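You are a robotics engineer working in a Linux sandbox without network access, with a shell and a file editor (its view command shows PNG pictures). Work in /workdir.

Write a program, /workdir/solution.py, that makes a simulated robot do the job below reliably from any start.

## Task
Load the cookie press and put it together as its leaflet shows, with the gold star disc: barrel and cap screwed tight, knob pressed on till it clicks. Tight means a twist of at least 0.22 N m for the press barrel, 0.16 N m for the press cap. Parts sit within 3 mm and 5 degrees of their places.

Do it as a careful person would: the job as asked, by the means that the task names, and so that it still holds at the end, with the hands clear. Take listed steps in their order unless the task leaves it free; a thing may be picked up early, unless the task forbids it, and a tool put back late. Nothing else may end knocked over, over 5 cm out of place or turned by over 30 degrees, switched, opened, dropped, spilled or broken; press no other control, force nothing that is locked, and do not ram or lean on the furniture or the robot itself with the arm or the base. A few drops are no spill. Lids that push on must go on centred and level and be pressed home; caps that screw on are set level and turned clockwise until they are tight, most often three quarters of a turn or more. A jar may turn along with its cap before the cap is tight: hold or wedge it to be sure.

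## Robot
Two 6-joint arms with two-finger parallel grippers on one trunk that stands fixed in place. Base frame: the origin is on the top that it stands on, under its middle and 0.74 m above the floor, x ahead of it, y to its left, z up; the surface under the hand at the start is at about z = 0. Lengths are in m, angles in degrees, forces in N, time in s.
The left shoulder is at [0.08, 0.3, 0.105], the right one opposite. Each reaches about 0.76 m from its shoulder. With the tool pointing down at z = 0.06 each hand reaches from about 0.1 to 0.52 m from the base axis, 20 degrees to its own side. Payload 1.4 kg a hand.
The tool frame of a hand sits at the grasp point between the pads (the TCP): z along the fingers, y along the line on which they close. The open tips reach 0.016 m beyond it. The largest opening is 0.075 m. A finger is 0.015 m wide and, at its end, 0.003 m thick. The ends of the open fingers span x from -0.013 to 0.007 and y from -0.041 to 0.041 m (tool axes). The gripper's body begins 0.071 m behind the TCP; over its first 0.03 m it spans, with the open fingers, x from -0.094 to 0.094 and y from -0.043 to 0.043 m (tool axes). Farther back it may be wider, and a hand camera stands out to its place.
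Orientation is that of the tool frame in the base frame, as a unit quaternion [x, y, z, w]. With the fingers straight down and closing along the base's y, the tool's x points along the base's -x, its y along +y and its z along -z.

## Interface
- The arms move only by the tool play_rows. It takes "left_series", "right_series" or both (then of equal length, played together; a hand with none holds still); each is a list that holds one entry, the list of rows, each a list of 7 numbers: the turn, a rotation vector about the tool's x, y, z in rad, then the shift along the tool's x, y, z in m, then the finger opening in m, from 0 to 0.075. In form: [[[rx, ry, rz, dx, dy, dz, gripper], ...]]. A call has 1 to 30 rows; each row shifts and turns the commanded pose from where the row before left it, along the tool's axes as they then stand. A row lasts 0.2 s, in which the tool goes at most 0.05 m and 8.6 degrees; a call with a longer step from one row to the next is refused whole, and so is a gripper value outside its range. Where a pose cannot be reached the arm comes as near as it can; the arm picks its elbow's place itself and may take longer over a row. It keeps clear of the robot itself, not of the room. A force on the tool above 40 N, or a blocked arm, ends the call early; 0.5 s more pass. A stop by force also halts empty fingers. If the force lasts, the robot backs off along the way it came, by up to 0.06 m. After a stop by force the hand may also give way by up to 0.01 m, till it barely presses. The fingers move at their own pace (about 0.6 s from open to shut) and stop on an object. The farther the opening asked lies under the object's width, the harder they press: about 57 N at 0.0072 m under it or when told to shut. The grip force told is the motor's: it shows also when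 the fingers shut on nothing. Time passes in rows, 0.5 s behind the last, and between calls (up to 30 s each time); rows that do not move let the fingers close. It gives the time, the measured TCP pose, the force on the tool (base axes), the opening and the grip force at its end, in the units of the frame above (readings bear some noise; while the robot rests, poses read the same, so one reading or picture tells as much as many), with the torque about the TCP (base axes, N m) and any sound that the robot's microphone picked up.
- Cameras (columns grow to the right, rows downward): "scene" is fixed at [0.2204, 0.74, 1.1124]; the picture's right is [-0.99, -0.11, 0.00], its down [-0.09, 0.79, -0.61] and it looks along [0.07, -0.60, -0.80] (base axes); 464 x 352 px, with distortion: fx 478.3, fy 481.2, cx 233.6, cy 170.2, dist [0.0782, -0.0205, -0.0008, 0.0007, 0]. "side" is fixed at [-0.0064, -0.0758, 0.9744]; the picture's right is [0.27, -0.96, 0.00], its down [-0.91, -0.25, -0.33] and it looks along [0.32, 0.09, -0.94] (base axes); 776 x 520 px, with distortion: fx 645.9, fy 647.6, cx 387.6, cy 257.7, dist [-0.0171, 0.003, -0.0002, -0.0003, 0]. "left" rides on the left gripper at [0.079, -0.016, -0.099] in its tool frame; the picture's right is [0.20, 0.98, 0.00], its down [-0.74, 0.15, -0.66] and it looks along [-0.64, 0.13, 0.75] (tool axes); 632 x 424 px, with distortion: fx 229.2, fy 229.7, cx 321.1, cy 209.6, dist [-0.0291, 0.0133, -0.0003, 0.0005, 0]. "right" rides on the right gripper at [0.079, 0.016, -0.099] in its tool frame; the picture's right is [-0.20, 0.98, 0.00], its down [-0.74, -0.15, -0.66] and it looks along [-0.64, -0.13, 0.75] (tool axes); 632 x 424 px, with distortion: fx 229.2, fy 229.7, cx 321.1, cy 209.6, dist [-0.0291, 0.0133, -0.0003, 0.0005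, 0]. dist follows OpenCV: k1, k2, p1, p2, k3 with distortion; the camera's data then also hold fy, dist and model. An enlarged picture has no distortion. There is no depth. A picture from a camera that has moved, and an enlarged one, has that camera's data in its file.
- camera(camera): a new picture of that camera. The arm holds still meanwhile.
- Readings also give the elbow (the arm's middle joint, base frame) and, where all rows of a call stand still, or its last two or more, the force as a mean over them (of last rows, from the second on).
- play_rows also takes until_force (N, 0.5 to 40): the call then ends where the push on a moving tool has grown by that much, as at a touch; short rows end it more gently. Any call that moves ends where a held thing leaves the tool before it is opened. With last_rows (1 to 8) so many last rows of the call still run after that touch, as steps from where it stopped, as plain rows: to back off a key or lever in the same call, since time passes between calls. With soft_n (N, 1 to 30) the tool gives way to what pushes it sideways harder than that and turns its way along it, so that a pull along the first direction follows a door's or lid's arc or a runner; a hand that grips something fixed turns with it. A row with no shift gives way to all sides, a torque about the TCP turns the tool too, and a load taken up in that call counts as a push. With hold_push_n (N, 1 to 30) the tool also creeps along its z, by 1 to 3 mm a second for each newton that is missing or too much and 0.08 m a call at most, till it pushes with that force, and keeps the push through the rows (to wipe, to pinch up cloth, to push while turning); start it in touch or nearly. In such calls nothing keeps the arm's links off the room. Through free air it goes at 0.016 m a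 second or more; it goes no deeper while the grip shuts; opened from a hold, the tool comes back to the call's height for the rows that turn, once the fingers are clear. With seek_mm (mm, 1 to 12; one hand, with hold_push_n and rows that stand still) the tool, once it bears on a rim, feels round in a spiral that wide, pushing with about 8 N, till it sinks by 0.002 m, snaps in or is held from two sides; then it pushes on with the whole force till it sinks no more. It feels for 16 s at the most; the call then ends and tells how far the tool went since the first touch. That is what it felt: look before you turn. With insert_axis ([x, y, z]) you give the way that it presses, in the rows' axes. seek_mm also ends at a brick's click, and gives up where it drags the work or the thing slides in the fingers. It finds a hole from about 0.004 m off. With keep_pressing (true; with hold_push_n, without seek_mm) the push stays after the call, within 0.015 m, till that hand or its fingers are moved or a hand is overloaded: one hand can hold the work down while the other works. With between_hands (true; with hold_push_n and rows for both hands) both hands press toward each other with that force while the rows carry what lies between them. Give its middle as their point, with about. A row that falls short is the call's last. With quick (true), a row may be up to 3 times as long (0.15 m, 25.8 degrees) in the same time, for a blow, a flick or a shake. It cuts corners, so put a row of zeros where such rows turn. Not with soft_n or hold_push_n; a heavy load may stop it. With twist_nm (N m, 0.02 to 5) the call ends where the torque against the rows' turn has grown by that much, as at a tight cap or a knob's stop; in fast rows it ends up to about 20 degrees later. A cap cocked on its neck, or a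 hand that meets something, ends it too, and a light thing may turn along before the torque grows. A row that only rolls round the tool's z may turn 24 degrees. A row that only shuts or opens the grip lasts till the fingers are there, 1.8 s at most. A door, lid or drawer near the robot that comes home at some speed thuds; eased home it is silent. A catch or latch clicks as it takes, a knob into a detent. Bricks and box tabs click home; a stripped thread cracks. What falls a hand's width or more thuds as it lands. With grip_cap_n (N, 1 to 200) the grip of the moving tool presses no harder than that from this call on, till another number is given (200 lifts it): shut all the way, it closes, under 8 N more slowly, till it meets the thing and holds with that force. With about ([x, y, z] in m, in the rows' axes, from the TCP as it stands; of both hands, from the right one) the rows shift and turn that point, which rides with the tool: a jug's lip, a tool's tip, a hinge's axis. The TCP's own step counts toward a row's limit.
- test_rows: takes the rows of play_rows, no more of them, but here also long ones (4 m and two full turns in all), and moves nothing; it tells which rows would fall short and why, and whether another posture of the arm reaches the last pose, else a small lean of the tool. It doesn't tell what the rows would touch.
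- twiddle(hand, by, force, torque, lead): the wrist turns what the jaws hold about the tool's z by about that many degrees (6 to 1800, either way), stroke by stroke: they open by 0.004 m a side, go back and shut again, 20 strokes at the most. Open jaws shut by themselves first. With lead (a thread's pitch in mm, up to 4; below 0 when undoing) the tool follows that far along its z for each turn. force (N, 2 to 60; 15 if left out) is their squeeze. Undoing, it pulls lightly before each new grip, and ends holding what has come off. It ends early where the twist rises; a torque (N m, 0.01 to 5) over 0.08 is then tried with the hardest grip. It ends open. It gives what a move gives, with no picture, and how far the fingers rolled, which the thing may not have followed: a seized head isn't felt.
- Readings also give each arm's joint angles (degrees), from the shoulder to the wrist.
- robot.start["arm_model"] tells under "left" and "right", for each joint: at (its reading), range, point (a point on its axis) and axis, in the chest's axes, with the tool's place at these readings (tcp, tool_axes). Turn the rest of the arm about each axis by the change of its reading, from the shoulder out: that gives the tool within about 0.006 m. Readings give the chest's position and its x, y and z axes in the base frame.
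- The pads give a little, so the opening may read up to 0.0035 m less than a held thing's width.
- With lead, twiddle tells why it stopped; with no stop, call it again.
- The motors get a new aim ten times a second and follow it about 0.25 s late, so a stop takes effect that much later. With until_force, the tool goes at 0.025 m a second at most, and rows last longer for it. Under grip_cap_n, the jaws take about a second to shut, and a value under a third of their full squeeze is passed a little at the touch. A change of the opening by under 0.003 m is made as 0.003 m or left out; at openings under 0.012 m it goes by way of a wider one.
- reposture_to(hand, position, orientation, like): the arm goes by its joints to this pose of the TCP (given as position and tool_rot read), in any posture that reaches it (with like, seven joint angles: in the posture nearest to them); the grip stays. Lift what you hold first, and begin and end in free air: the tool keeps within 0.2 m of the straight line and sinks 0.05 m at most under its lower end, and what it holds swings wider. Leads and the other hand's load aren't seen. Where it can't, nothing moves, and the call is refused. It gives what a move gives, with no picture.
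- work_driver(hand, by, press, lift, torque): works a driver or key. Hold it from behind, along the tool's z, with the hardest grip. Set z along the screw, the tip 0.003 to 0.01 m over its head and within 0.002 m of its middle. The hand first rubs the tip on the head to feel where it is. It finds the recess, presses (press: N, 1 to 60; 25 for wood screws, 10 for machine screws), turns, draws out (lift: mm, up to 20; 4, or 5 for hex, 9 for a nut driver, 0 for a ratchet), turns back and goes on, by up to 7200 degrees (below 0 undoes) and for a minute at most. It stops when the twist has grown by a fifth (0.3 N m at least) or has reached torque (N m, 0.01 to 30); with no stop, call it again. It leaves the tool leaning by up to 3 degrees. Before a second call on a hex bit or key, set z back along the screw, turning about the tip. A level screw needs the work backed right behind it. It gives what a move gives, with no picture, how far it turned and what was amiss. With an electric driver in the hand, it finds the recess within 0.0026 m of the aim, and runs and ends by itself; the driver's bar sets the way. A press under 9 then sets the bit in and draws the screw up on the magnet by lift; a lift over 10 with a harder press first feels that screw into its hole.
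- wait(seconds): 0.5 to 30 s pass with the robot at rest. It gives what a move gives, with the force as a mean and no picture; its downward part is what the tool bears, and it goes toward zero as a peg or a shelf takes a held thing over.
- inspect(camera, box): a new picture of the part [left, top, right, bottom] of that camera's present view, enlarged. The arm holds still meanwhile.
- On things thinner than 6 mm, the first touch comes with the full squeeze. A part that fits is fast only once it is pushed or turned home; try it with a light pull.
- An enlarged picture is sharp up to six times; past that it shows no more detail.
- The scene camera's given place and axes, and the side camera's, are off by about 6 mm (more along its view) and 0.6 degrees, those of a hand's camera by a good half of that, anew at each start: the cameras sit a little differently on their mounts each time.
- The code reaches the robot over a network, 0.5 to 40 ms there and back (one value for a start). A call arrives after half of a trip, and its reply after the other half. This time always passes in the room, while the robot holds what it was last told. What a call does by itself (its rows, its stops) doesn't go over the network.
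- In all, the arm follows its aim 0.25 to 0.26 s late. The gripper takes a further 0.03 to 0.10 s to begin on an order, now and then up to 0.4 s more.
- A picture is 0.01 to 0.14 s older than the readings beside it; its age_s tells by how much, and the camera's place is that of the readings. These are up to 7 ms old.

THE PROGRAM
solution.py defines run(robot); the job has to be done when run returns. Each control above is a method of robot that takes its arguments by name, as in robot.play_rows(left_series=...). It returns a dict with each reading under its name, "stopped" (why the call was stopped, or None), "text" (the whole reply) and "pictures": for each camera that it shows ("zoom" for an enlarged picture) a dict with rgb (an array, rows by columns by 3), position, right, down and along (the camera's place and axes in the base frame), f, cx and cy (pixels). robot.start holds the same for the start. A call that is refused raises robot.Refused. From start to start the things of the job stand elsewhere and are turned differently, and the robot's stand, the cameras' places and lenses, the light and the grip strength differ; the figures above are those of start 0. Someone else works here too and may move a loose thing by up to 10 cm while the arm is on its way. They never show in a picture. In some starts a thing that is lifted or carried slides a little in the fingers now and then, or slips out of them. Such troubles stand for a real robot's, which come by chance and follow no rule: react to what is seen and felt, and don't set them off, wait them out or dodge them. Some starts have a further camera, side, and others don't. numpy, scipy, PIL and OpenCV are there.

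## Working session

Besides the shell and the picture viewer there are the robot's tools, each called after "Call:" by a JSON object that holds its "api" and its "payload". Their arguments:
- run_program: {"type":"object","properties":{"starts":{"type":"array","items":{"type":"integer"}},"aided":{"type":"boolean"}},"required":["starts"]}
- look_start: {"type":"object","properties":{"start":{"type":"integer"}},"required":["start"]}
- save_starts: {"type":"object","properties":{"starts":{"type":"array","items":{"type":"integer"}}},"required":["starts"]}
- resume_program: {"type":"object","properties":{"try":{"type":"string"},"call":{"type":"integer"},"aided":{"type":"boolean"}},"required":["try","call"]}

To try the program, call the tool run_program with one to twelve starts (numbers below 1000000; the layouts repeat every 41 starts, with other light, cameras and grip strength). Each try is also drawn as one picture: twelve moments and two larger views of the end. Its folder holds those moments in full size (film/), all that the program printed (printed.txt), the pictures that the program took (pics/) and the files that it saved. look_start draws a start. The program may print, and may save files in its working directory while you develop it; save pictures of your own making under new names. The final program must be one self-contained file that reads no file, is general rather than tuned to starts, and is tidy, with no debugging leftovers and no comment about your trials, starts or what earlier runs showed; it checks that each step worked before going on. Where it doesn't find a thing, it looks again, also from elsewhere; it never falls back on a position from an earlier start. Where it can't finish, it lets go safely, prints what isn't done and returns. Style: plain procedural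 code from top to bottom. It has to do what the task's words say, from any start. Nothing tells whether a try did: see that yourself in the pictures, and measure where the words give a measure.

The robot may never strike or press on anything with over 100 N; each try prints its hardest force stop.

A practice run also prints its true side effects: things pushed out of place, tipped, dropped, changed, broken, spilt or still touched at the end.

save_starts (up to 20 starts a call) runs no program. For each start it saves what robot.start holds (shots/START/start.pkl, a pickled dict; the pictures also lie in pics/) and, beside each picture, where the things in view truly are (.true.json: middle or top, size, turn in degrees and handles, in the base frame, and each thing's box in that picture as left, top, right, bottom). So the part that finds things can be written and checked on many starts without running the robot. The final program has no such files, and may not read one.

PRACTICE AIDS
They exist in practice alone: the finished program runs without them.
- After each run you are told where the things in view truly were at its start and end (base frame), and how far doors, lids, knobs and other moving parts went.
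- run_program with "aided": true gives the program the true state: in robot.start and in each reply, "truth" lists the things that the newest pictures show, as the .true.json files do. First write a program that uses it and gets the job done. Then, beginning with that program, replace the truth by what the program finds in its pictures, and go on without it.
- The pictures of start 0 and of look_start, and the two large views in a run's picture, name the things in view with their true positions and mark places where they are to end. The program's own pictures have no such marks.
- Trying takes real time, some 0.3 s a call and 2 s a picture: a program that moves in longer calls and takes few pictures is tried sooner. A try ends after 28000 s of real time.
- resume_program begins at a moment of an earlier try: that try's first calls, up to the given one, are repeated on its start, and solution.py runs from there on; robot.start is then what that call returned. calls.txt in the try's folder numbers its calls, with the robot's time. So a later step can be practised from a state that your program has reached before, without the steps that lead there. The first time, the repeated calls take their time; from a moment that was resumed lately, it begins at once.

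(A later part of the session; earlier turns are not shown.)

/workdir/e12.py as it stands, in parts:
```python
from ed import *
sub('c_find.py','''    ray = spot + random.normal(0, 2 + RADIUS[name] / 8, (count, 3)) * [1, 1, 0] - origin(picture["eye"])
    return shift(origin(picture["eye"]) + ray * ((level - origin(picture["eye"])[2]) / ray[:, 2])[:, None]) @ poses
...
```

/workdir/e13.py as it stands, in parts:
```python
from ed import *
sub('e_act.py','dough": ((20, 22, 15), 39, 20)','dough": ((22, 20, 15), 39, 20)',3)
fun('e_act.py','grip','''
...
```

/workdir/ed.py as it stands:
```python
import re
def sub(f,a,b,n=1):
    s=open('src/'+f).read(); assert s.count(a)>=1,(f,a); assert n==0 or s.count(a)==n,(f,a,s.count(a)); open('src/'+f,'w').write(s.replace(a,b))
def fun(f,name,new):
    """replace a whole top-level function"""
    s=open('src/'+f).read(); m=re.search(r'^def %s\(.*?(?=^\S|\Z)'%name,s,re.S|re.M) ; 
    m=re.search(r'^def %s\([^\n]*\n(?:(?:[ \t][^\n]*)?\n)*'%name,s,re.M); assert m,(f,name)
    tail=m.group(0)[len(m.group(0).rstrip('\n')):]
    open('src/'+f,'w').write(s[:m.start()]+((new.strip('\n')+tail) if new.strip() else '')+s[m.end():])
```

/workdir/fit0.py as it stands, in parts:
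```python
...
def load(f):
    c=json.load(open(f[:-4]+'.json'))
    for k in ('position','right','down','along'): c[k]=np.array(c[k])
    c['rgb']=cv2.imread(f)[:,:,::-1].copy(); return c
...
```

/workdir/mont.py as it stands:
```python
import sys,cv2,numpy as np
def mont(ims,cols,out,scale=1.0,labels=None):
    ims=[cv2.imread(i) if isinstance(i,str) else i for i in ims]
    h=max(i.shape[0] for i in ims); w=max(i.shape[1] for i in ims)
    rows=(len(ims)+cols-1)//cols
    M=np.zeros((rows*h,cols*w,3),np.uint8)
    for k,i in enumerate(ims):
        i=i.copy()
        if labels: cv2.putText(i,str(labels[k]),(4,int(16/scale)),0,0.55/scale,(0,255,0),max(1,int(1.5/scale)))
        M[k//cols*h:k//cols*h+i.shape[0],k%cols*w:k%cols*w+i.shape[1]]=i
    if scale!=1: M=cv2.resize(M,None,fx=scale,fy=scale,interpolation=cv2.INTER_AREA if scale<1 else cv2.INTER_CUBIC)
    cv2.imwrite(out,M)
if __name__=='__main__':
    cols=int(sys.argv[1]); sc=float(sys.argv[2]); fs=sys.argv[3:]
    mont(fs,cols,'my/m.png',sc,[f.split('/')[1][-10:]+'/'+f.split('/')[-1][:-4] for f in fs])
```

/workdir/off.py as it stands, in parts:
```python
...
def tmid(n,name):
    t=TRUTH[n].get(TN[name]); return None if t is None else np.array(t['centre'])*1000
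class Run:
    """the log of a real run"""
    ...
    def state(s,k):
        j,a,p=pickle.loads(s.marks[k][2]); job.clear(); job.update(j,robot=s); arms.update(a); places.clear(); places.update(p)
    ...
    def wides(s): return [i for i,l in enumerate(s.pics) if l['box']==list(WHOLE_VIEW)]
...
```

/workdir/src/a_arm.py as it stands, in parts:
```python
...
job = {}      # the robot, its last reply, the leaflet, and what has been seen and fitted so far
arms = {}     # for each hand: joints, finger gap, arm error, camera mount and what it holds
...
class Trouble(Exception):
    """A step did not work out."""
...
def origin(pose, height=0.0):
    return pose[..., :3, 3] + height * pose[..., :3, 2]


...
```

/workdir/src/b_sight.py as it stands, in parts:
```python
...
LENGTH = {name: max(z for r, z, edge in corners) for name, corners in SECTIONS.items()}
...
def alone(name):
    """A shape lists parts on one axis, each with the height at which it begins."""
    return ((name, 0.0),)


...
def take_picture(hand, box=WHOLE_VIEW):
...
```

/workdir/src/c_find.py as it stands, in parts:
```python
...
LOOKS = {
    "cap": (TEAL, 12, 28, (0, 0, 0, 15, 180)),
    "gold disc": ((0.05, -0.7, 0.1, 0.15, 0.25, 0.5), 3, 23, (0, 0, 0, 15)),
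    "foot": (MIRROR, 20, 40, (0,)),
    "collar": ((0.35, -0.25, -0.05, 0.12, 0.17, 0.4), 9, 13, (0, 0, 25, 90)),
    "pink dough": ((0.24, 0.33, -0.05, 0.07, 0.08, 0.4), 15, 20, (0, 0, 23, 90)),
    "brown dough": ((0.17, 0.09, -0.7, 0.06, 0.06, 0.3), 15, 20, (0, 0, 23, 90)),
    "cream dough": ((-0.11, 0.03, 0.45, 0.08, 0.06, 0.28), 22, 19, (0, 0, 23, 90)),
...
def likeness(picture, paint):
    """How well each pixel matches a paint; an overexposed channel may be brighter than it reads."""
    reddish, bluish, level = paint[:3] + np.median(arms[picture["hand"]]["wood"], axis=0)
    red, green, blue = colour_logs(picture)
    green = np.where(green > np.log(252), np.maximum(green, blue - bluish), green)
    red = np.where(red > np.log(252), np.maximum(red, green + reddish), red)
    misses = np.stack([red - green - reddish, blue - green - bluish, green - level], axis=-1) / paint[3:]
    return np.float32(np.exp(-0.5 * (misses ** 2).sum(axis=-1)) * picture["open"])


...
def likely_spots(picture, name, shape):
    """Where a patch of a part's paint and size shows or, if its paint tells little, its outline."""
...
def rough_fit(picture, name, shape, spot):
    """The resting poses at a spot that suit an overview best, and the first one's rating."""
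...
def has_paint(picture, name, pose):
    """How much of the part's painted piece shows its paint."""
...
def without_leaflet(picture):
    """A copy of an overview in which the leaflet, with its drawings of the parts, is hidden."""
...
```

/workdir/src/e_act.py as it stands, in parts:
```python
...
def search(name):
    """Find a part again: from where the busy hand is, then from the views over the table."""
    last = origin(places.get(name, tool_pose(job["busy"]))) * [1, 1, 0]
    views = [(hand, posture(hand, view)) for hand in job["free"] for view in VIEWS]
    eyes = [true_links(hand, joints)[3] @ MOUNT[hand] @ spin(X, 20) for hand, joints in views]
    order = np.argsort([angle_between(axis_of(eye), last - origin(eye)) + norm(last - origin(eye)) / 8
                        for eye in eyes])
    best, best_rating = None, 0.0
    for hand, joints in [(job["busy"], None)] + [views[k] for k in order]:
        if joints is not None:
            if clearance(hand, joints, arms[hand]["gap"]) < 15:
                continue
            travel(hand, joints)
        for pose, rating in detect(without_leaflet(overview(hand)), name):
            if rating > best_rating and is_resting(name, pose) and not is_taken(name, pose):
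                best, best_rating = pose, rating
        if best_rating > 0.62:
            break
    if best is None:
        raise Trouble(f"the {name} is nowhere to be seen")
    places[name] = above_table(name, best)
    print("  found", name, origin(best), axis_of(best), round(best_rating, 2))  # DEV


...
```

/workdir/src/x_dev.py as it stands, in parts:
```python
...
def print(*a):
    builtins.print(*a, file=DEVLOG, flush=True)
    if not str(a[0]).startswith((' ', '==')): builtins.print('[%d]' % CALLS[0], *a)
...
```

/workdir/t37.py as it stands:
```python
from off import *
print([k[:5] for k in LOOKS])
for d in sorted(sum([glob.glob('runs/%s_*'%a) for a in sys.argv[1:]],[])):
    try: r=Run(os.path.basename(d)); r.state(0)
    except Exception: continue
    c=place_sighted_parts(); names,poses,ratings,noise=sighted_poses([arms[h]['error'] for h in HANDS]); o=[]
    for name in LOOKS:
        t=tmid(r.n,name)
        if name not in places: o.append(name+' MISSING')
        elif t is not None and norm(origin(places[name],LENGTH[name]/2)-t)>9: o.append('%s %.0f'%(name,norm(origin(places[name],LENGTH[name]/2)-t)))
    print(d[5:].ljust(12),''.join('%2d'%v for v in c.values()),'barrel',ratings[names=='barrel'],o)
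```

View /workdir/my/m.png

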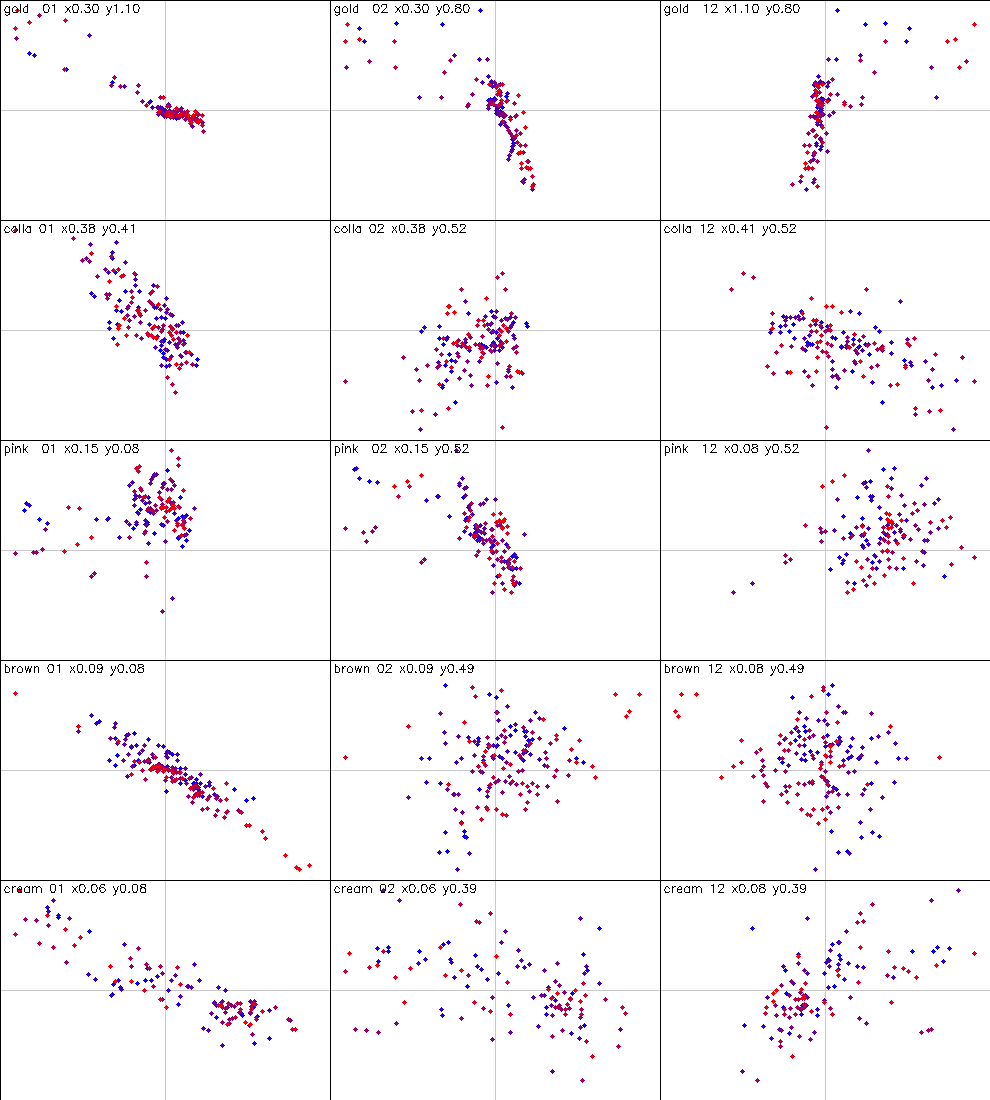

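```bash
cd /workdir && python3 t37.py 037 041 042 043 044 056 2>&1 | sed 's/barrel \[.*\] \[/[/' | cut -c1-120; cat > t56.py <<'E'
from off import *
O=pickle.load(open('paints.pkl','rb'))
for name,runs in (('gold disc',('037_start19','043_start21','056_start46','041_start45','043_start24')),('pink dough',('037_start11','056_start68','043_start18')),('collar',('043_start22','043_start18'))):
  for d,h,n,w,v,hp in O:
    if n==name and d in runs:
        r,g,b=v.T; rel=np.c_[r-g,b-g,g]-w
        print(name,d,h,np.median(rel,axis=0),np.exp(np.median(v,axis=0)).round()-4,round(hp,2))
E
python3 t56.py
```

```text
['cap', 'gold ', 'foot', 'colla', 'pink ', 'brown', 'cream', 'barre', 'knob', 'plung', 'black', 'silve']
037_start11   6 4 1 4 2 3 3 2 3 3 4 6 []
037_start15   6 5 2 5 3 3 4 3 2 4 5 6 []
037_start19   5 3 4 6 3 3 3 3 3 4 4 5 []
037_start23   5 4 4 3 3 3 3 2 3 4 6 6 []
037_start3    6 6 2 6 3 3 3 3 3 3 5 5 []
037_start7    7 4 3 5 3 3 3 3 3 4 6 6 []
041_start11   6 4 4 4 3 4 3 1 3 3 3 6 []
041_start44   6 7 6 6 3 3 3 3 3 3 8 4 []
041_start45   6 4 6 5 3 3 4 3 3 3 4 5 []
041_start57   6 5 6 5 3 3 3 3 3 3 4 6 []
041_start6    6 6 5 4 3 3 3 3 3 4 5 4 []
041_start64   6 4 5 5 3 3 3 2 3 4 2 6 []
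042_start10   5 5 6 4 3 3 3 3 3 3 6 3 []
042_start12   5 6 6 6 3 3 3 1 3 4 7 4 []
042_start13   7 5 6 4 3 3 3 3 3 3 4 5 ['plunger 10']
042_start14   5 2 4 5 3 3 4 2 3 4 6 5 []
042_start8    6 4 6 4 3 3 4 3 3 3 7 1 []
042_start9    7 5 4 5 3 3 3 3 3 4 7 6 []
043_start17   5 4 5 6 3 3 3 3 3 4 7 4 []
043_start18   6 5 6 5 2 3 4 3 3 3 6 6 []
043_start20   6 3 5 5 3 3 3 3 3 4 6 4 []
043_start21   5 3 5 5 3 3 3 3 3 3 4 6 []
043_start22   7 5 4 1 3 3 4 3 3 3 4 4 []
043_start24   7 2 5 6 3 3 3 3 3 3 6 3 []
044_start25   4 7 8 5 3 3 3 3 3 3 6 4 []
044_start26   6 6 6 5 3 3 3 3 3 3 6 6 []
044_start27   7 5 5 5 3 3 3 3 3 3 7 6 []
044_start28   4 4 7 4 3 3 3 3 2 3 6 3 []
044_start29   7 2 4 5 3 3 3 4 3 4 3 4 []
044_start30   6 6 4 6 3 3 3 3 3 4 6 5 []
056_start41   6 6 6 5 3 3 3 3 3 3 8 6 []
056_start43   7 5 6 4 3 3 3 3 3 4 5 6 []
056_start46   6 2 6 6 3 3 3 3 3 3 3 4 []
056_start66   5 4 9 6 3 3 3 3 3 3 4 3 []
056_start68   7 3 6 4 2 0 3 3 3 5 7 5 ['brown dough MISSING']
056_start70   6 5 4 5 3 3 3 3 3 3 3 4 ['collar 9']
gold disc 037_start19 right [-0.11 -0.25  0.79] [213. 181.  91.] 0.22
gold disc 037_start19 right [-0.15 -0.18  0.76] [192. 176.  97.] 0.06
gold disc 037_start19 left [-0.06 -0.41  0.92] [247. 224. 107.] 0.26
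gold disc 037_start19 left [-0.15 -0.17  1.03] [249. 249. 149.] 0.04
gold disc 041_start45 right [-0.23  0.15  0.74] [250. 245. 194.] 0.01
gold disc 041_start45 right [-0.15 -0.23  0.62] [252. 218. 113.] 0.3
gold disc 041_start45 left [-0.07 -0.35  0.68] [241. 192.  84.] 0.36
gold disc 043_start21 right [-0.22  0.25  0.53] [254. 246. 208.] 0.01
gold disc 043_start21 right [-0.18 -0.15  0.45] [250. 229. 134.] 0.15
gold disc 043_start21 left [-0.12 -0.29  0.54] [242. 218. 111.] 0.39
gold disc 043_start24 right [-0.21  0.24  0.62] [254. 254. 215.] 0.02
gold disc 043_start24 right [-0.12 -0.28  0.48] [246. 221. 110.] 0.33
gold disc 043_start24 left [-0.2  -0.15  0.84] [253. 244. 143.] 0.1
gold disc 043_start24 left [ 0.06 -0.82  0.21] [173. 129.  40.] 0.87
gold disc 056_start46 right [ 0.06 -0.63  0.18] [206. 155.  56.] 0.95
gold disc 056_start46 right [-0.23  0.19  0.62] [239. 242. 199.] 0.0
gold disc 056_start46 right [ 0.01 -0.61  0.36] [234. 187.  69.] 0.88
gold disc 056_start46 left [-0.27  0.08  0.8 ] [254. 248. 172.] 0.02
pink dough 037_start11 right [0.06 0.34 0.44] [254. 195. 200.] 0.47
pink dough 037_start11 left [0.1  0.36 0.33] [241. 178. 182.] 0.11
pink dough 037_start11 left [0.1  0.35 0.35] [244. 182. 184.] 0.12
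pink dough 037_start11 left [0.1  0.35 0.36] [247. 184. 186.] 0.55
pink dough 043_start18 right [ 0.13  0.32 -0.04] [223. 168. 169.] 0.23
pink dough 043_start18 right [0.1  0.33 0.05] [237. 185. 188.] 0.14
pink dough 043_start18 right [0.12 0.33 0.05] [242. 184. 188.] 0.26
pink dough 043_start18 left [0.12 0.32 0.05] [237. 173. 176.] 0.85
pink dough 043_start18 left [0.1  0.32 0.12] [247. 186. 188.] 0.9
pink dough 043_start18 left [0.12 0.32 0.03] [230. 170. 173.] 0.21
pink dough 056_start68 right [0.12 0.33 0.28] [241. 169. 167.] 0.26
pink dough 056_start68 left [0.11 0.33 0.35] [233. 154. 148.] 0.16
pink dough 056_start68 left [0.12 0.34 0.36] [236. 156. 149.] 0.39
collar 043_start18 right [ 0.16  0.02 -0.43] [155. 113.  86.] 0.02
collar 043_start18 right [ 0.23 -0.13 -0.21] [211. 142.  89.] 0.37
collar 043_start18 left [ 0.24 -0.13 -0.34] [187. 117.  75.] 0.3
collar 043_start18 left [ 0.24 -0.15 -0.32] [183. 118.  72.] 0.32
collar 043_start22 right [-0.04  0.22 -0.17] [141. 120. 100.] 0.0
collar 043_start22 right [ 0.4  -0.31 -0.25] [169. 110.  55.] 0.41
collar 043_start22 left [ 0.21 -0.05 -0.34] [120.  90.  53.] 0.06
```

```bash
cd /workdir && cat > t57.py <<'E'
from off import *
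OLD={n:LOOKS[n] for n in LOOKS}
NEW={'pink dough':(0.19,0.35,0.08,0.11,0.08,0.42),'brown dough':(0.18,0.08,-0.62,0.08,0.08,0.38),'gold disc':(0.03,-0.65,0.2,0.17,0.28,0.55),'collar':(0.32,-0.22,-0.1,0.12,0.17,0.4)}
res={}
runs=sys.argv[1:]
for d in runs:
    R=Run(d); R.state(0)
    for i in R.wides()[:12]:
        R.i=i; l=R.pics[i]; arms[l['hand']].update(joints=l['q'],gap=l['gap']); p=without_leaflet(take_picture(l['hand']))
        for name in NEW:
            t=tmid(R.n,name)
            if t is None: continue
            for tag,paint in (('old',OLD[name][0]),('new',NEW[name]),('x1.6',tuple(np.array(NEW[name])*[1,1,1,1.6,1.6,1.6]))):
                LOOKS[name]=(paint,)+OLD[name][1:]
                for spot in likely_spots(p,name,alone(name)):
                    gu,ra=rough_fit(p,name,alone(name),spot); hp=has_paint(p,name,gu[0])
                    if ra>0.5 and hp>0.2:
                        m=origin(gu[0],LENGTH[name]/2); e=norm((m-t)[:2])
                        other=[n for n in LOOKS if tmid(R.n,n) is not None and norm((tmid(R.n,n)-m)[:2])<20]
                        res.setdefault((name,tag),[]).append((e<20,ra,hp,other[0] if other else '-',d))
import collections
for k,v in sorted(res.items()):
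    print(k,'true',sum(a[0] for a in v),'firm',sum(a[0] and a[2]>0.3 for a in v),'false',collections.Counter(a[3] for a in v if not a[0]).most_common(),'false firm',[(a[3],round(a[1],2),round(float(a[2]),2)) for a in v if not a[0] and a[2]>0.3 and a[1]>0.58][:8])
E
(timeout 550 python3 t57.py 056_start68 037_start11 043_start18 043_start22 056_start46 > f1.txt &  timeout 550 python3 t57.py 037_start19 043_start24 044_start28 044_start25 056_start66 > f2.txt; wait); cat f1.txt f2.txt
```

```text
('brown dough', 'new') true 34 firm 34 false [] false firm []
('brown dough', 'old') true 27 firm 24 false [] false firm []
('brown dough', 'x1.6') true 34 firm 34 false [('-', 2)] false firm []
('collar', 'new') true 22 firm 22 false [('-', 3), ('brown dough', 1)] false firm [('-', np.float64(0.62), 0.3)]
('collar', 'old') true 22 firm 21 false [('-', 2), ('brown dough', 1)] false firm [('-', np.float64(0.69), 0.37)]
('collar', 'x1.6') true 17 firm 17 false [('-', 4), ('brown dough', 1), ('cream dough', 1)] false firm []
('gold disc', 'new') true 20 firm 20 false [('-', 2)] false firm [('-', np.float64(0.77), 0.32)]
('gold disc', 'old') true 21 firm 21 false [] false firm []
('gold disc', 'x1.6') true 20 firm 20 false [('-', 2), ('cream dough', 1)] false firm []
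('pink dough', 'new') true 31 firm 31 false [('silver disc', 2), ('-', 1), ('plunger', 1), ('gold disc', 1)] false firm []
('pink dough', 'old') true 24 firm 19 false [('silver disc', 1), ('gold disc', 1)] false firm []
('pink dough', 'x1.6') true 31 firm 31 false [('gold disc', 4), ('silver disc', 2), ('plunger', 1)] false firm [('plunger', np.float64(0.75), 0.55)]
('brown dough', 'new') true 29 firm 29 false [] false firm []
('brown dough', 'old') true 29 firm 29 false [('-', 1)] false firm []
('brown dough', 'x1.6') true 30 firm 30 false [] false firm []
('collar', 'new') true 25 firm 25 false [('-', 4)] false firm []
('collar', 'old') true 26 firm 26 false [('-', 1)] false firm []
('collar', 'x1.6') true 19 firm 19 false [('-', 5)] false firm [('-', np.float64(0.62), 0.65)]
('gold disc', 'new') true 24 firm 22 false [('-', 2), ('cream dough', 1)] false firm [('-', np.float64(0.87), 0.51)]
('gold disc', 'old') true 24 firm 22 false [] false firm []
('gold disc', 'x1.6') true 28 firm 28 false [('-', 3)] false firm [('-', np.float64(0.59), 0.44)]
('pink dough', 'new') true 28 firm 28 false [('gold disc', 3), ('silver disc', 2)] false firm [('silver disc', np.float64(0.59), 0.7)]
('pink dough', 'old') true 29 firm 29 false [('gold disc', 2), ('silver disc', 1)] false firm [('gold disc', np.float64(0.66), 0.49), ('silver disc', np.float64(0.62), 0.49)]
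('pink dough', 'x1.6') true 28 firm 28 false [('silver disc', 3), ('gold disc', 2)] false firm []
```

```bash
cd /workdir && python3 - <<'E'
from ed import *
sub('c_find.py','((0.24, 0.33, -0.05, 0.07, 0.08, 0.4), 15','((0.19, 0.35, 0.08, 0.11, 0.08, 0.42), 15')
sub('c_find.py','((0.17, 0.09, -0.7, 0.06, 0.06, 0.3), 15','((0.18, 0.08, -0.62, 0.08, 0.08, 0.38), 15')
sub('c_find.py','''axis=-1) / paint[3:]
    return np.float32(np.exp(-0.5 * (misses ** 2).sum(axis=-1)) * picture["open"])''','''axis=-1) / paint[3:]
    return np.float32(np.exp(-0.5 * (misses ** 2).sum(axis=-1) / (1 + job["vain searches"])) * picture["open"])''')
sub('e_act.py','''    if best is None:
        raise Trouble(f"the {name} is nowhere to be seen")''','''    if best is None:
        job["vain searches"] += 1  # the next one is less particular about the paint
        raise Trouble(f"the {name} is nowhere to be seen")
    job["vain searches"] = 0''')
E
sed -i 's/job\["vain searches"\]/job["misses"]/g' src/*.py; grep -n 'misses"' src/*.py; cat t51.py; python3 t51.py 056_start41 056_start43 056_start46 056_start66 056_start70; cat x_exp.py
```

```text
src/c_find.py:56:    return np.float32(np.exp(-0.5 * (misses ** 2).sum(axis=-1) / (1 + job["misses"])) * picture["open"])
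src/e_act.py:108:        job["misses"] += 1  # the next one is less particular about the paint
src/e_act.py:110:    job["misses"] = 0
from off import *
N=4
for d in sys.argv[1:]:
    r=Run(d); M={m[1]:m[0] for m in r.marks}; prev='barrel'
    for name in SOFT:
        if prev not in M: break
        a,b=M[prev],M.get(name,9999); prev=name; out=[]
        for c,k,kw,rep in r.plays:
            if a<c<=b:
                h='left' if 'left_series' in kw else 'right'; o=kw[h+'_series'][0][-1][6]*1000
                if 30<o<41.8: out.append('%.1f/%.1f%s(%.1f)'%(rep[h+'_finger_gap']*1000,rep[h+'_grasp_force'],'!' if rep['stopped'] else '',rep['time']-last['time']))
            last=rep
        if out: print(d[-2:],name[:2],' '.join(out[:N]))
41 br 41.3/0.1(1.5) 41.3/0.1(1.0) 38.5/0.5(0.7) 38.5/0.2(1.0)
41 cr 41.3/0.2(1.6) 41.3/0.2(0.9) 38.1/0.1(1.3) 38.1/0.2(0.9)
41 pi 41.6/0.1(1.4) 41.6/0.1(0.9) 38.5/0.7(1.3) 38.5/0.6(0.9)
43 br 42.0/0.1(1.3) 42.0/0.1(0.9) 38.1/0.8(0.8) 38.1/0.6(0.9)
43 cr 42.0/0.1(1.3) 42.0/0.2(1.0) 38.1/0.5(0.7) 38.1/0.9(0.9)
43 pi 41.7/0.2(1.1) 41.7/0.1(0.9) 38.1/0.6(0.7) 38.1/1.0(0.9)
46 br 41.4/0.0(1.5) 41.4/0.1(1.0) 38.6/0.3(1.2) 38.6/0.3(1.0)
46 cr 42.1/0.0(1.3) 42.1/0.0(0.9) 38.2/0.4(0.8) 38.2/0.3(1.0)
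46 pi 41.9/0.0(1.4) 41.9/0.1(0.9) 38.0/0.0(1.3) 38.0/0.1(0.9)
66 br 42.1/0.0(1.6) 42.1/0.1(0.9) 38.2/0.7(0.7) 38.2/0.3(0.9)
66 cr 41.7/0.0(1.4) 41.7/0.1(0.9) 37.8/0.6(1.2) 37.8/0.1(0.9)
66 pi 41.7/0.0(1.4) 41.7/0.0(0.9) 38.6/1.1(1.2) 38.6/0.3(0.9)
70 br 41.4/0.1(1.5) 41.4/0.1(0.9) 38.5/0.5(1.3) 38.5/0.9(0.9)
70 cr 42.0/0.0(1.3) 42.0/0.0(0.9) 38.1/0.9(1.2) 38.1/0.2(0.9)
70 pi 41.7/0.1(1.3) 41.7/0.1(1.0) 38.7/0.0(0.7) 38.7/0.0(0.9)
def run(robot):
    try:
        restore(robot, '044_start27', 'brown dough')
        global grip
        grip = lambda hand, name: None
        def one(o, rows=1, **kw):
            t = job['reply']['time']; arms[hand]['opening'] = float(o)
            s = play(hand, [arms[hand]['command']] * rows, **kw); r = job['reply']
            return arms[hand]['gap'], r[hand + '_grasp_force'], bool(s), r['time'] - t
        for name, (steps, cap, back, n) in zip(('cream dough', 'pink dough'), VARIANTS):
            hand, pose, grasp = plan_fitting(name)
            take(name, hand, pose, grasp)
            one(back); out = []
            for k in range(n):
                for o in steps: a = one(o, grip_cap_n=cap)
                b = one(o, 2); c = one(o, 1)
                out.append('%.1f/%.1f%s' % (c[0], (b[1] + c[1]) / 2, '!' * (a[2] or b[2] or c[2])))
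                print('  ', name, a, b, c)
                one(back, grip_cap_n=200)
            builtins.print(name, steps, cap, ' '.join(out))
            set_fingers(hand, 57); draw_back(hand)
    except Exception: builtins.print(traceback.format_exc()[-900:])
VARIANTS = [((40, 36.7), 20, 46, 70), ((0,), 2, 46, 40)]
```

```bash
cd /workdir && sed -i 's/^N=4/N=10/' t51.py && python3 t51.py 056_start41 056_start43 056_start46 056_start66 056_start70; python3 t51.py 044_start25 044_start26 044_start27 044_start28 043_start17 043_start18| cut -c1-120; for r in 045_start27 046_start27 047_start27 050_start27 057_start27; do echo $r; grep -n "^VARIANTS" runs/$r/solution.py; cut -c1-900 runs/$r/printed.txt | head -8; done
```

```text
41 br 41.3/0.1(1.5) 41.3/0.1(1.0) 38.5/0.5(0.7) 38.5/0.2(1.0) 35.3/2.1(0.9) 35.3/0.1!(1.3) 35.3/0.5(1.6) 35.3/0.8(0.7) 35.3/0.5(4.9) 35.3/0.4(1.4)
41 cr 41.3/0.2(1.6) 41.3/0.2(0.9) 38.1/0.1(1.3) 38.1/0.2(0.9) 33.9/3.5!(1.0) 33.9/3.3(0.9) 33.9/4.0(1.6) 33.9/3.6(4.6) 33.9/3.8(0.7) 33.9/3.8(1.4)
41 pi 41.6/0.1(1.4) 41.6/0.1(0.9) 38.5/0.7(1.3) 38.5/0.6(0.9) 35.0/1.9(0.8) 35.0/2.5!(0.5) 35.0/2.7(1.5) 35.0/2.4(0.8) 35.0/2.5(3.3) 35.0/2.4(1.6)
43 br 42.0/0.1(1.3) 42.0/0.1(0.9) 38.1/0.8(0.8) 38.1/0.6(0.9) 33.9/3.5!(0.8) 33.9/3.5(0.9) 33.9/3.8(1.5) 33.9/3.1(4.9) 33.9/3.5(1.5) 33.9/3.9(2.1)
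43 cr 42.0/0.1(1.3) 42.0/0.2(1.0) 38.1/0.5(0.7) 38.1/0.9(0.9) 34.8/2.6!(0.9) 34.8/2.9(0.9) 34.8/2.6(1.6) 34.8/2.8(3.9) 34.8/3.2(1.5) 34.8/2.5(0.7)
43 pi 41.7/0.2(1.1) 41.7/0.1(0.9) 38.1/0.6(0.7) 38.1/1.0(0.9) 34.5/2.4!(1.0) 34.5/2.7(0.9) 34.5/3.6(1.5) 34.5/3.1(0.7) 34.5/3.5(3.5) 34.5/3.4(1.4)
46 br 41.4/0.0(1.5) 41.4/0.1(1.0) 38.6/0.3(1.2) 38.6/0.3(1.0) 33.8/3.3!(1.1) 33.8/4.1(0.9) 33.8/4.1(1.6) 33.8/4.0(0.8) 33.8/3.6(3.9) 33.8/3.6(1.4)
46 cr 42.1/0.0(1.3) 42.1/0.0(0.9) 38.2/0.4(0.8) 38.2/0.3(1.0) 35.4/2.4(0.9) 35.4/2.3(1.0) 35.4/2.0(1.5) 35.4/2.1(0.8) 35.4/2.5(4.3) 35.4/2.6(0.7)
46 pi 41.9/0.0(1.4) 41.9/0.1(0.9) 38.0/0.0(1.3) 38.0/0.1(0.9) 35.4/2.4(0.8) 35.4/2.8(0.9) 35.4/2.4(1.6) 35.4/2.4(0.7) 35.4/2.0(5.6) 35.4/2.8(1.5)
66 br 42.1/0.0(1.6) 42.1/0.1(0.9) 38.2/0.7(0.7) 38.2/0.3(0.9) 34.7/2.7!(1.0) 34.7/3.1(0.9) 34.7/2.9(1.6) 34.7/3.4(5.3) 34.7/2.5(1.5) 34.7/2.3(0.7)
66 cr 41.7/0.0(1.4) 41.7/0.1(0.9) 37.8/0.6(1.2) 37.8/0.1(0.9) 34.3/3.3!(1.0) 34.3/3.4(0.9) 34.3/3.0(1.5) 34.3/2.9(0.7) 34.3/3.3(4.9) 34.3/3.1(1.4)
66 pi 41.7/0.0(1.4) 41.7/0.0(0.9) 38.6/1.1(1.2) 38.6/0.3(0.9) 34.3/3.1!(1.0) 34.3/2.8(0.9) 34.3/2.6(1.6) 34.3/3.1(0.7) 34.3/2.7(5.7) 34.3/2.7(0.7)
70 br 41.4/0.1(1.5) 41.4/0.1(0.9) 38.5/0.5(1.3) 38.5/0.9(0.9) 35.0/2.3!(1.0) 35.0/2.6(0.9) 35.0/2.8(1.6) 35.0/1.8(0.7) 35.0/3.0(4.1) 35.0/2.7(1.3)
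70 cr 42.0/0.0(1.3) 42.0/0.0(0.9) 38.1/0.9(1.2) 38.1/0.2(0.9) 34.7/2.8!(1.0) 34.7/2.7(0.9) 34.7/3.2(1.5) 34.7/2.9(0.7) 34.7/3.2(3.9) 34.7/2.5(1.3)
70 pi 41.7/0.1(1.3) 41.7/0.1(1.0) 38.7/0.0(0.7) 38.7/0.0(0.9) 34.4/3.0!(1.0) 34.4/3.6(0.9) 34.4/3.2(1.5) 34.4/3.1(0.8) 34.4/2.5(4.7) 34.4/2.9(1.4)
25 br 34.9/2.5!(2.1) 34.9/3.2(0.9) 34.9/2.6(1.5) 34.9/2.8(5.0) 34.9/2.4(0.8) 34.9/2.5(1.5) 34.9/2.8(0.8) 34.9/2.5(1.9) 3
26 br 34.0/2.9!(2.3) 34.0/3.4(0.9) 34.0/3.9(1.6) 34.0/4.0(3.8) 34.0/4.5(1.5) 34.0/3.8(0.8) 34.0/4.0(2.2) 34.0/3.8(0.8) 3
26 cr 33.5/3.7!(2.0) 33.8/4.2(1.0) 33.8/4.4(1.5) 33.8/4.4(4.2) 33.8/3.8(1.3) 33.8/4.0(2.2) 33.8/4.4(0.7) 33.8/4.2(0.7) 3
26 pi 35.2/2.9(1.7) 35.0/2.2!(0.5) 35.0/2.4(1.5) 35.0/2.2(5.0) 35.0/1.8(1.3) 35.0/2.6(0.7) 35.0/2.4(1.9) 35.0/2.2(0.8) 3
27 br 34.5/3.1!(2.2) 34.5/2.8(0.9) 34.5/3.0(1.5) 34.5/2.9(5.1) 34.5/3.4(1.3) 34.5/2.9(0.7) 34.5/3.0(0.7) 34.5/3.0(2.0) 3
27 cr 34.8/1.5!(2.7) 34.8/0.8(1.0) 34.8/0.2(1.5) 34.8/1.3(4.5) 34.8/1.1(1.5) 34.8/1.2(0.7) 34.8/1.5(2.1) 34.8/1.1(0.7) 3
27 pi 34.8/2.7(1.9) 34.8/2.8!(0.4) 34.8/2.3(1.5) 34.8/3.1(5.5) 34.8/3.0(1.2) 34.8/2.7(0.7) 34.8/3.0(2.0) 34.8/3.0(0.7) 3
28 br 34.2/2.6!(2.1) 34.2/3.4(1.0) 34.2/3.2(1.5) 34.2/3.8(0.8) 34.2/3.9(5.5) 34.2/3.9(1.5) 34.2/3.7(0.7) 34.2/3.8(2.3) 3
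28 cr 35.4/2.4(1.9) 35.4/2.6(1.0) 35.4/2.6(1.5) 35.4/2.7(0.9) 35.4/2.6(4.6) 35.4/2.3(1.4) 35.4/3.1(0.7) 35.4/1.9(2.0) 35
28 pi 35.1/2.7!(2.6) 35.1/2.4(0.9) 35.1/2.4(1.6) 35.1/3.1(5.2) 35.1/2.8(1.4) 35.1/2.5(0.7) 35.1/2.8(2.3) 35.1/2.7(1.8) 3
17 br 34.6/2.7!(1.7) 34.6/3.1(1.0) 34.6/2.8(1.5) 34.6/2.7(0.7) 34.6/2.9(4.8) 34.6/2.8(1.3) 34.6/2.7(2.3) 34.6/2.8(0.7) 3
17 cr 34.8/2.6!(1.9) 34.8/2.9(0.9) 34.8/3.0(1.5) 34.8/2.6(4.1) 34.8/2.9(1.7) 34.8/2.8(0.7) 34.8/2.9(2.3) 34.8/2.4(0.7) 3
17 pi 34.6/2.8!(1.8) 34.8/2.7(0.9) 34.8/3.4(1.6) 34.8/3.2(5.3) 34.8/3.0(0.7) 34.8/3.1(1.3) 34.8/3.5(0.8) 34.8/2.3(2.2) 3
18 br 34.6/2.5!(1.8) 34.6/2.7(1.0) 34.6/3.0(1.5) 34.6/2.5(3.6) 34.6/2.7(0.7) 34.6/3.0(1.5) 34.6/3.3(2.3) 34.6/2.6(1.8) 3
18 cr 34.4/2.6!(1.7) 34.4/2.9(1.0) 34.4/2.6(1.5) 34.4/3.3(4.0) 34.4/2.5(0.7) 34.4/3.3(1.4) 34.4/2.8(0.8) 34.4/3.2(2.3) 3
18 pi 34.6/2.8!(1.8) 34.8/2.7(1.0) 34.8/2.4(1.5) 34.8/2.6(3.3) 34.8/2.6(1.5) 34.8/2.9(0.7) 34.8/2.5(2.3) 34.8/2.9(0.7) 3
045_start27
20 45.5/0.0N 1.4s 38.6/0.1N 0.7s 34.5/3.1N! 0.9s -> 34.5 3.2
20 44.7/0.1N 1.3s 38.9/0.1N 0.7s 34.8/3.0N! 0.9s -> 34.8 3.2
20 45.5/0.0N 1.4s 39.4/0.1N 0.7s 33.9/4.2N! 1.0s -> 33.9 3.7
20 41.8/0.0N 2.1s 38.9/0.3N 0.7s 34.5/3.1N! 1.1s -> 34.5 3.5
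20 43.2/0.1N 1.3s 40.0/0.0N 0.7s 33.9/3.8N! 1.1s -> 34.2 3.3
20 45.2/0.0N 1.3s 39.1/0.0N 0.7s 33.6/3.9N! 0.9s -> 33.6 3.7
20 44.9/0.1N 1.3s 38.9/0.1N 0.7s 34.5/3.2N 0.7s -> 34.5 2.7
5 43.5/0.0N 1.4s 39.7/0.1N 0.9s 34.8/10.1N 0.7s -> 33.6 3.9
046_start27
200 43.5/0.1N 0.9s 39.4/0.1N 0.9s 33.3/4.1N! 0.9s -> 33.3 4.5
200 43.5/0.1N 0.9s 39.4/0.0N 0.9s 33.1/4.6N! 0.9s -> 32.8 6.3
200 42.6/0.1N 0.9s 38.9/1.2N 1.3s 32.8/5.3N 0.9s -> 31.9 7.9
200 42.9/0.1N 0.9s 38.9/0.0N 1.2s 35.1/0.9N! 1.0s -> 35.1 0.7
200 42.9/0.0N 0.9s 38.9/0.1N 0.9s 34.8/1.0N! 0.9s -> 35.1 0.5
200 43.2/0.1N 1.0s 39.1/0.1N 0.9s 35.1/0.2N 1.2s -> 35.1 0.2
200 43.2/0.1N 0.9s 39.1/0.1N 1.0s 35.1/0.4N 1.5s -> 35.1 0.5
200 43.2/0.1N 1.3s 39.1/0.1N 0.9s 34.8/0.4N 1.5s -> 34.8 0.7
047_start27
crea 37 38.3/9.3 1.8s 36.8/1.0 36.8/1.6 | 36.2/1.5 1.7s 36.2/1.8 36.2/2.1 | 39.4/0.0 1.7s 36.8/1.6 36.8/1.2 | 38.9/0.0 1.7s 36.2/1.7 36.2/1.3
crea 36 35.4/4.3 1.8s 35.1/2.8 35.1/2.2 | 34.5/2.4! 2.0s 34.8/2.5 34.8/3.0 | 36.0/0.6! 1.9s 36.2/0.0 36.2/0.7 | 35.7/1.1 1.8s 35.7/0.5 35.7/1.2
crea 35 34.2/4.6 1.7s 33.9/2.1 33.9/1.3 | 33.9/2.1 1.9s 33.9/1.9 33.9/2.3 | 33.9/2.5 2.1s 33.9/2.0 33.9/1.9 | 34.2/2.2 1.9s 33.9/1.9 33.9/2.1
crea 34 33.9/1.7 2.0s 33.9/2.4 33.9/2.2 | 32.8/2.9! 2.4s 32.8/2.5 32.8/3.3 | 33.9/2.1! 2.3s 33.9/2.0 33.9/2.4 | 33.9/2.2 1.9s 33.9/2.0 33.9/2.2
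crea 33 33.1/3.0! 2.4s 33.1/2.8 33.1/3.0 | 33.1/5.1 1.9s 32.5/3.8 32.5/3.4 | 32.2/4.0! 2.3s 32.2/3.3 32.2/3.8 | 33.1/2.5! 2.4s 33.1/2.9 33.1/2.8
crea 32 32.2/4.6! 2.6s 32.2/4.6 32.2/4.0 | 31.3/4.8! 2.4s 31.3/5.1 31.3/5.0 | 31.6/7.9 2.1s 31.3/5.2 31.3/5.6 | 31.3/5.1! 2.5s 31.3/5.6 31.3/5.0
pink 37 36.8/1.0! 1.0s 36.8/1.3 36.8/1.3 | 36.8/1.1! 1.0s 36.8/1.4 36.8/1.8 | 36.2/1.5 1.3s 36.2/1.2 36.2/1.5 | 35.4/2.2! 0.9s 35.4/2.5 35.4/2.5
pink 36 35.1/2.1! 0.9s 35.1/2.6 35.1/2.6 | 35.4/2.1! 1.0s 35.4/2.1 35.4/1.9 | 36.0/1.2! 1.1s 36.0/2.1 36.0/1.8 | 35.7/1.7! 1.1s 35.7/1.9 35.7/2.2
050_start27
beyond -1 way 10.1 reached 10.1 moved away -0.5 side 0.1 load -0.2 | low: tilt 0.0 away -1.5 | after: turned 0.1 shifted 0.1
beyond -2 way 10.2 reached 10.7 moved away 0.1 side -0.1 load -0.2 | low: tilt 0.0 away -1.9 | after: turned 0.1 shifted 0.1
beyond -3 way 10.1 reached 11.2 moved away 0.6 side 0.1 load -0.0 | low: tilt 0.0 away -2.4 | after: turned 0.1 shifted 0.0
beyond 0 way 10.1 reached 12.1 moved away -0.5 side -0.1 load 0.4 | low: tilt 0.0 away -0.5 | after: turned 0.0 shifted 0.1
beyond -4 way 10.1 reached 10.3 moved away 1.1 side -0.3 load -0.3 | low: tilt 0.0 away -2.9 | after: turned 0.2 shifted 0.0
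beyond 1 way 10.1 reached 12.4 moved away -2.0 side 1.0 load -0.0 | low: tilt 0.0 away -1.0 | after: turned 6.2 shifted 0.8
beyond -5 way 10.1 reached 9.9 moved away 2.1 side -0.3 load 0.4 | low: tilt 0.0 away -2.9 | after: turned 0.3 shifted 0.1
057_start27
2036:VARIANTS = [((40, 36.7), 20, 46, 70), ((0,), 2, 46, 40)]
cream dough (40, 36.7) 20 36.8/0.7! 36.5/0.3 36.8/0.9 36.5/0.7 36.5/1.0 36.8/0.5 36.5/1.3 37.1/0.0 37.1/0.1 36.8/0.9 36.8/0.1 36.8/0.1 36.8/0.1 37.1/0.1 36.5/1.3 38.0/0.0 37.1/0.1 37.1/0.1 37.1/0.1 36.5/1.3 36.8/0.3 36.8/0.1 37.1/0.2 37.1/0.1 36.8/0.6 36.8/0.0 36.8/1.4 36.8/0.6 36.8/0.0 37.1/0.1 37.1/0.1 37.1/0.0 36.8/0.8 36.8/0.3 37.1/0.1 36.8/0.9 37.1/0.0 36.5/1.1 36.8/0.7 37.1/0.1 36.8/0.2 36.8/0.1 36.8/0.1 36.8/0.1 37.1/0.1 37.1/0.2 36.5/1.5 36.8/1.7 37.1/0.0 36.8/0.4 36.8/0.2 36.8/0.1 36.8/0.2 37.1/0.1 37.1/0.2 37.1/0.1 37.1/0.0 37.1/0.1 37.1/0.1 37.1/0.1 36.5/1.9 36.8/0.9 36.8/0.2 36.8/0.0 36.8/0.1 36.8/0.1 36.8/0.0 36.8/1.1 37.1/0.2 36.5/0.9
pink dough (0,) 2 36.0/1.8 36.2/1.5 34.2/3.8 36.2/1.6 33.1/5.3 33.9/3.8 36.2/1.6 36.5/1.5 29.6/12.9 33.9/2.0 32.5/3.3 33.9/1.6 34.2/1.4 34.2/1.4 33.9/1.9 32.5/3.4 30.2/6.3 30.4/6.0 33.9/1.8 34.2/1.5 34.5/1.5 29.6/6.4 29.9/6.7 29.9/5.8 30.2/5.9 33.3/1.6 33.6/1.2 33.1/2.2 33.3/1.9 33.6/1.3 29.9/6.1 33.1/2.2 33.3/1.5 31.3/3.5 33.6/1.7 30.2/5.2 31.0/4.1 31.0/3.7 29.9/5.8 33.3/1.6
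```

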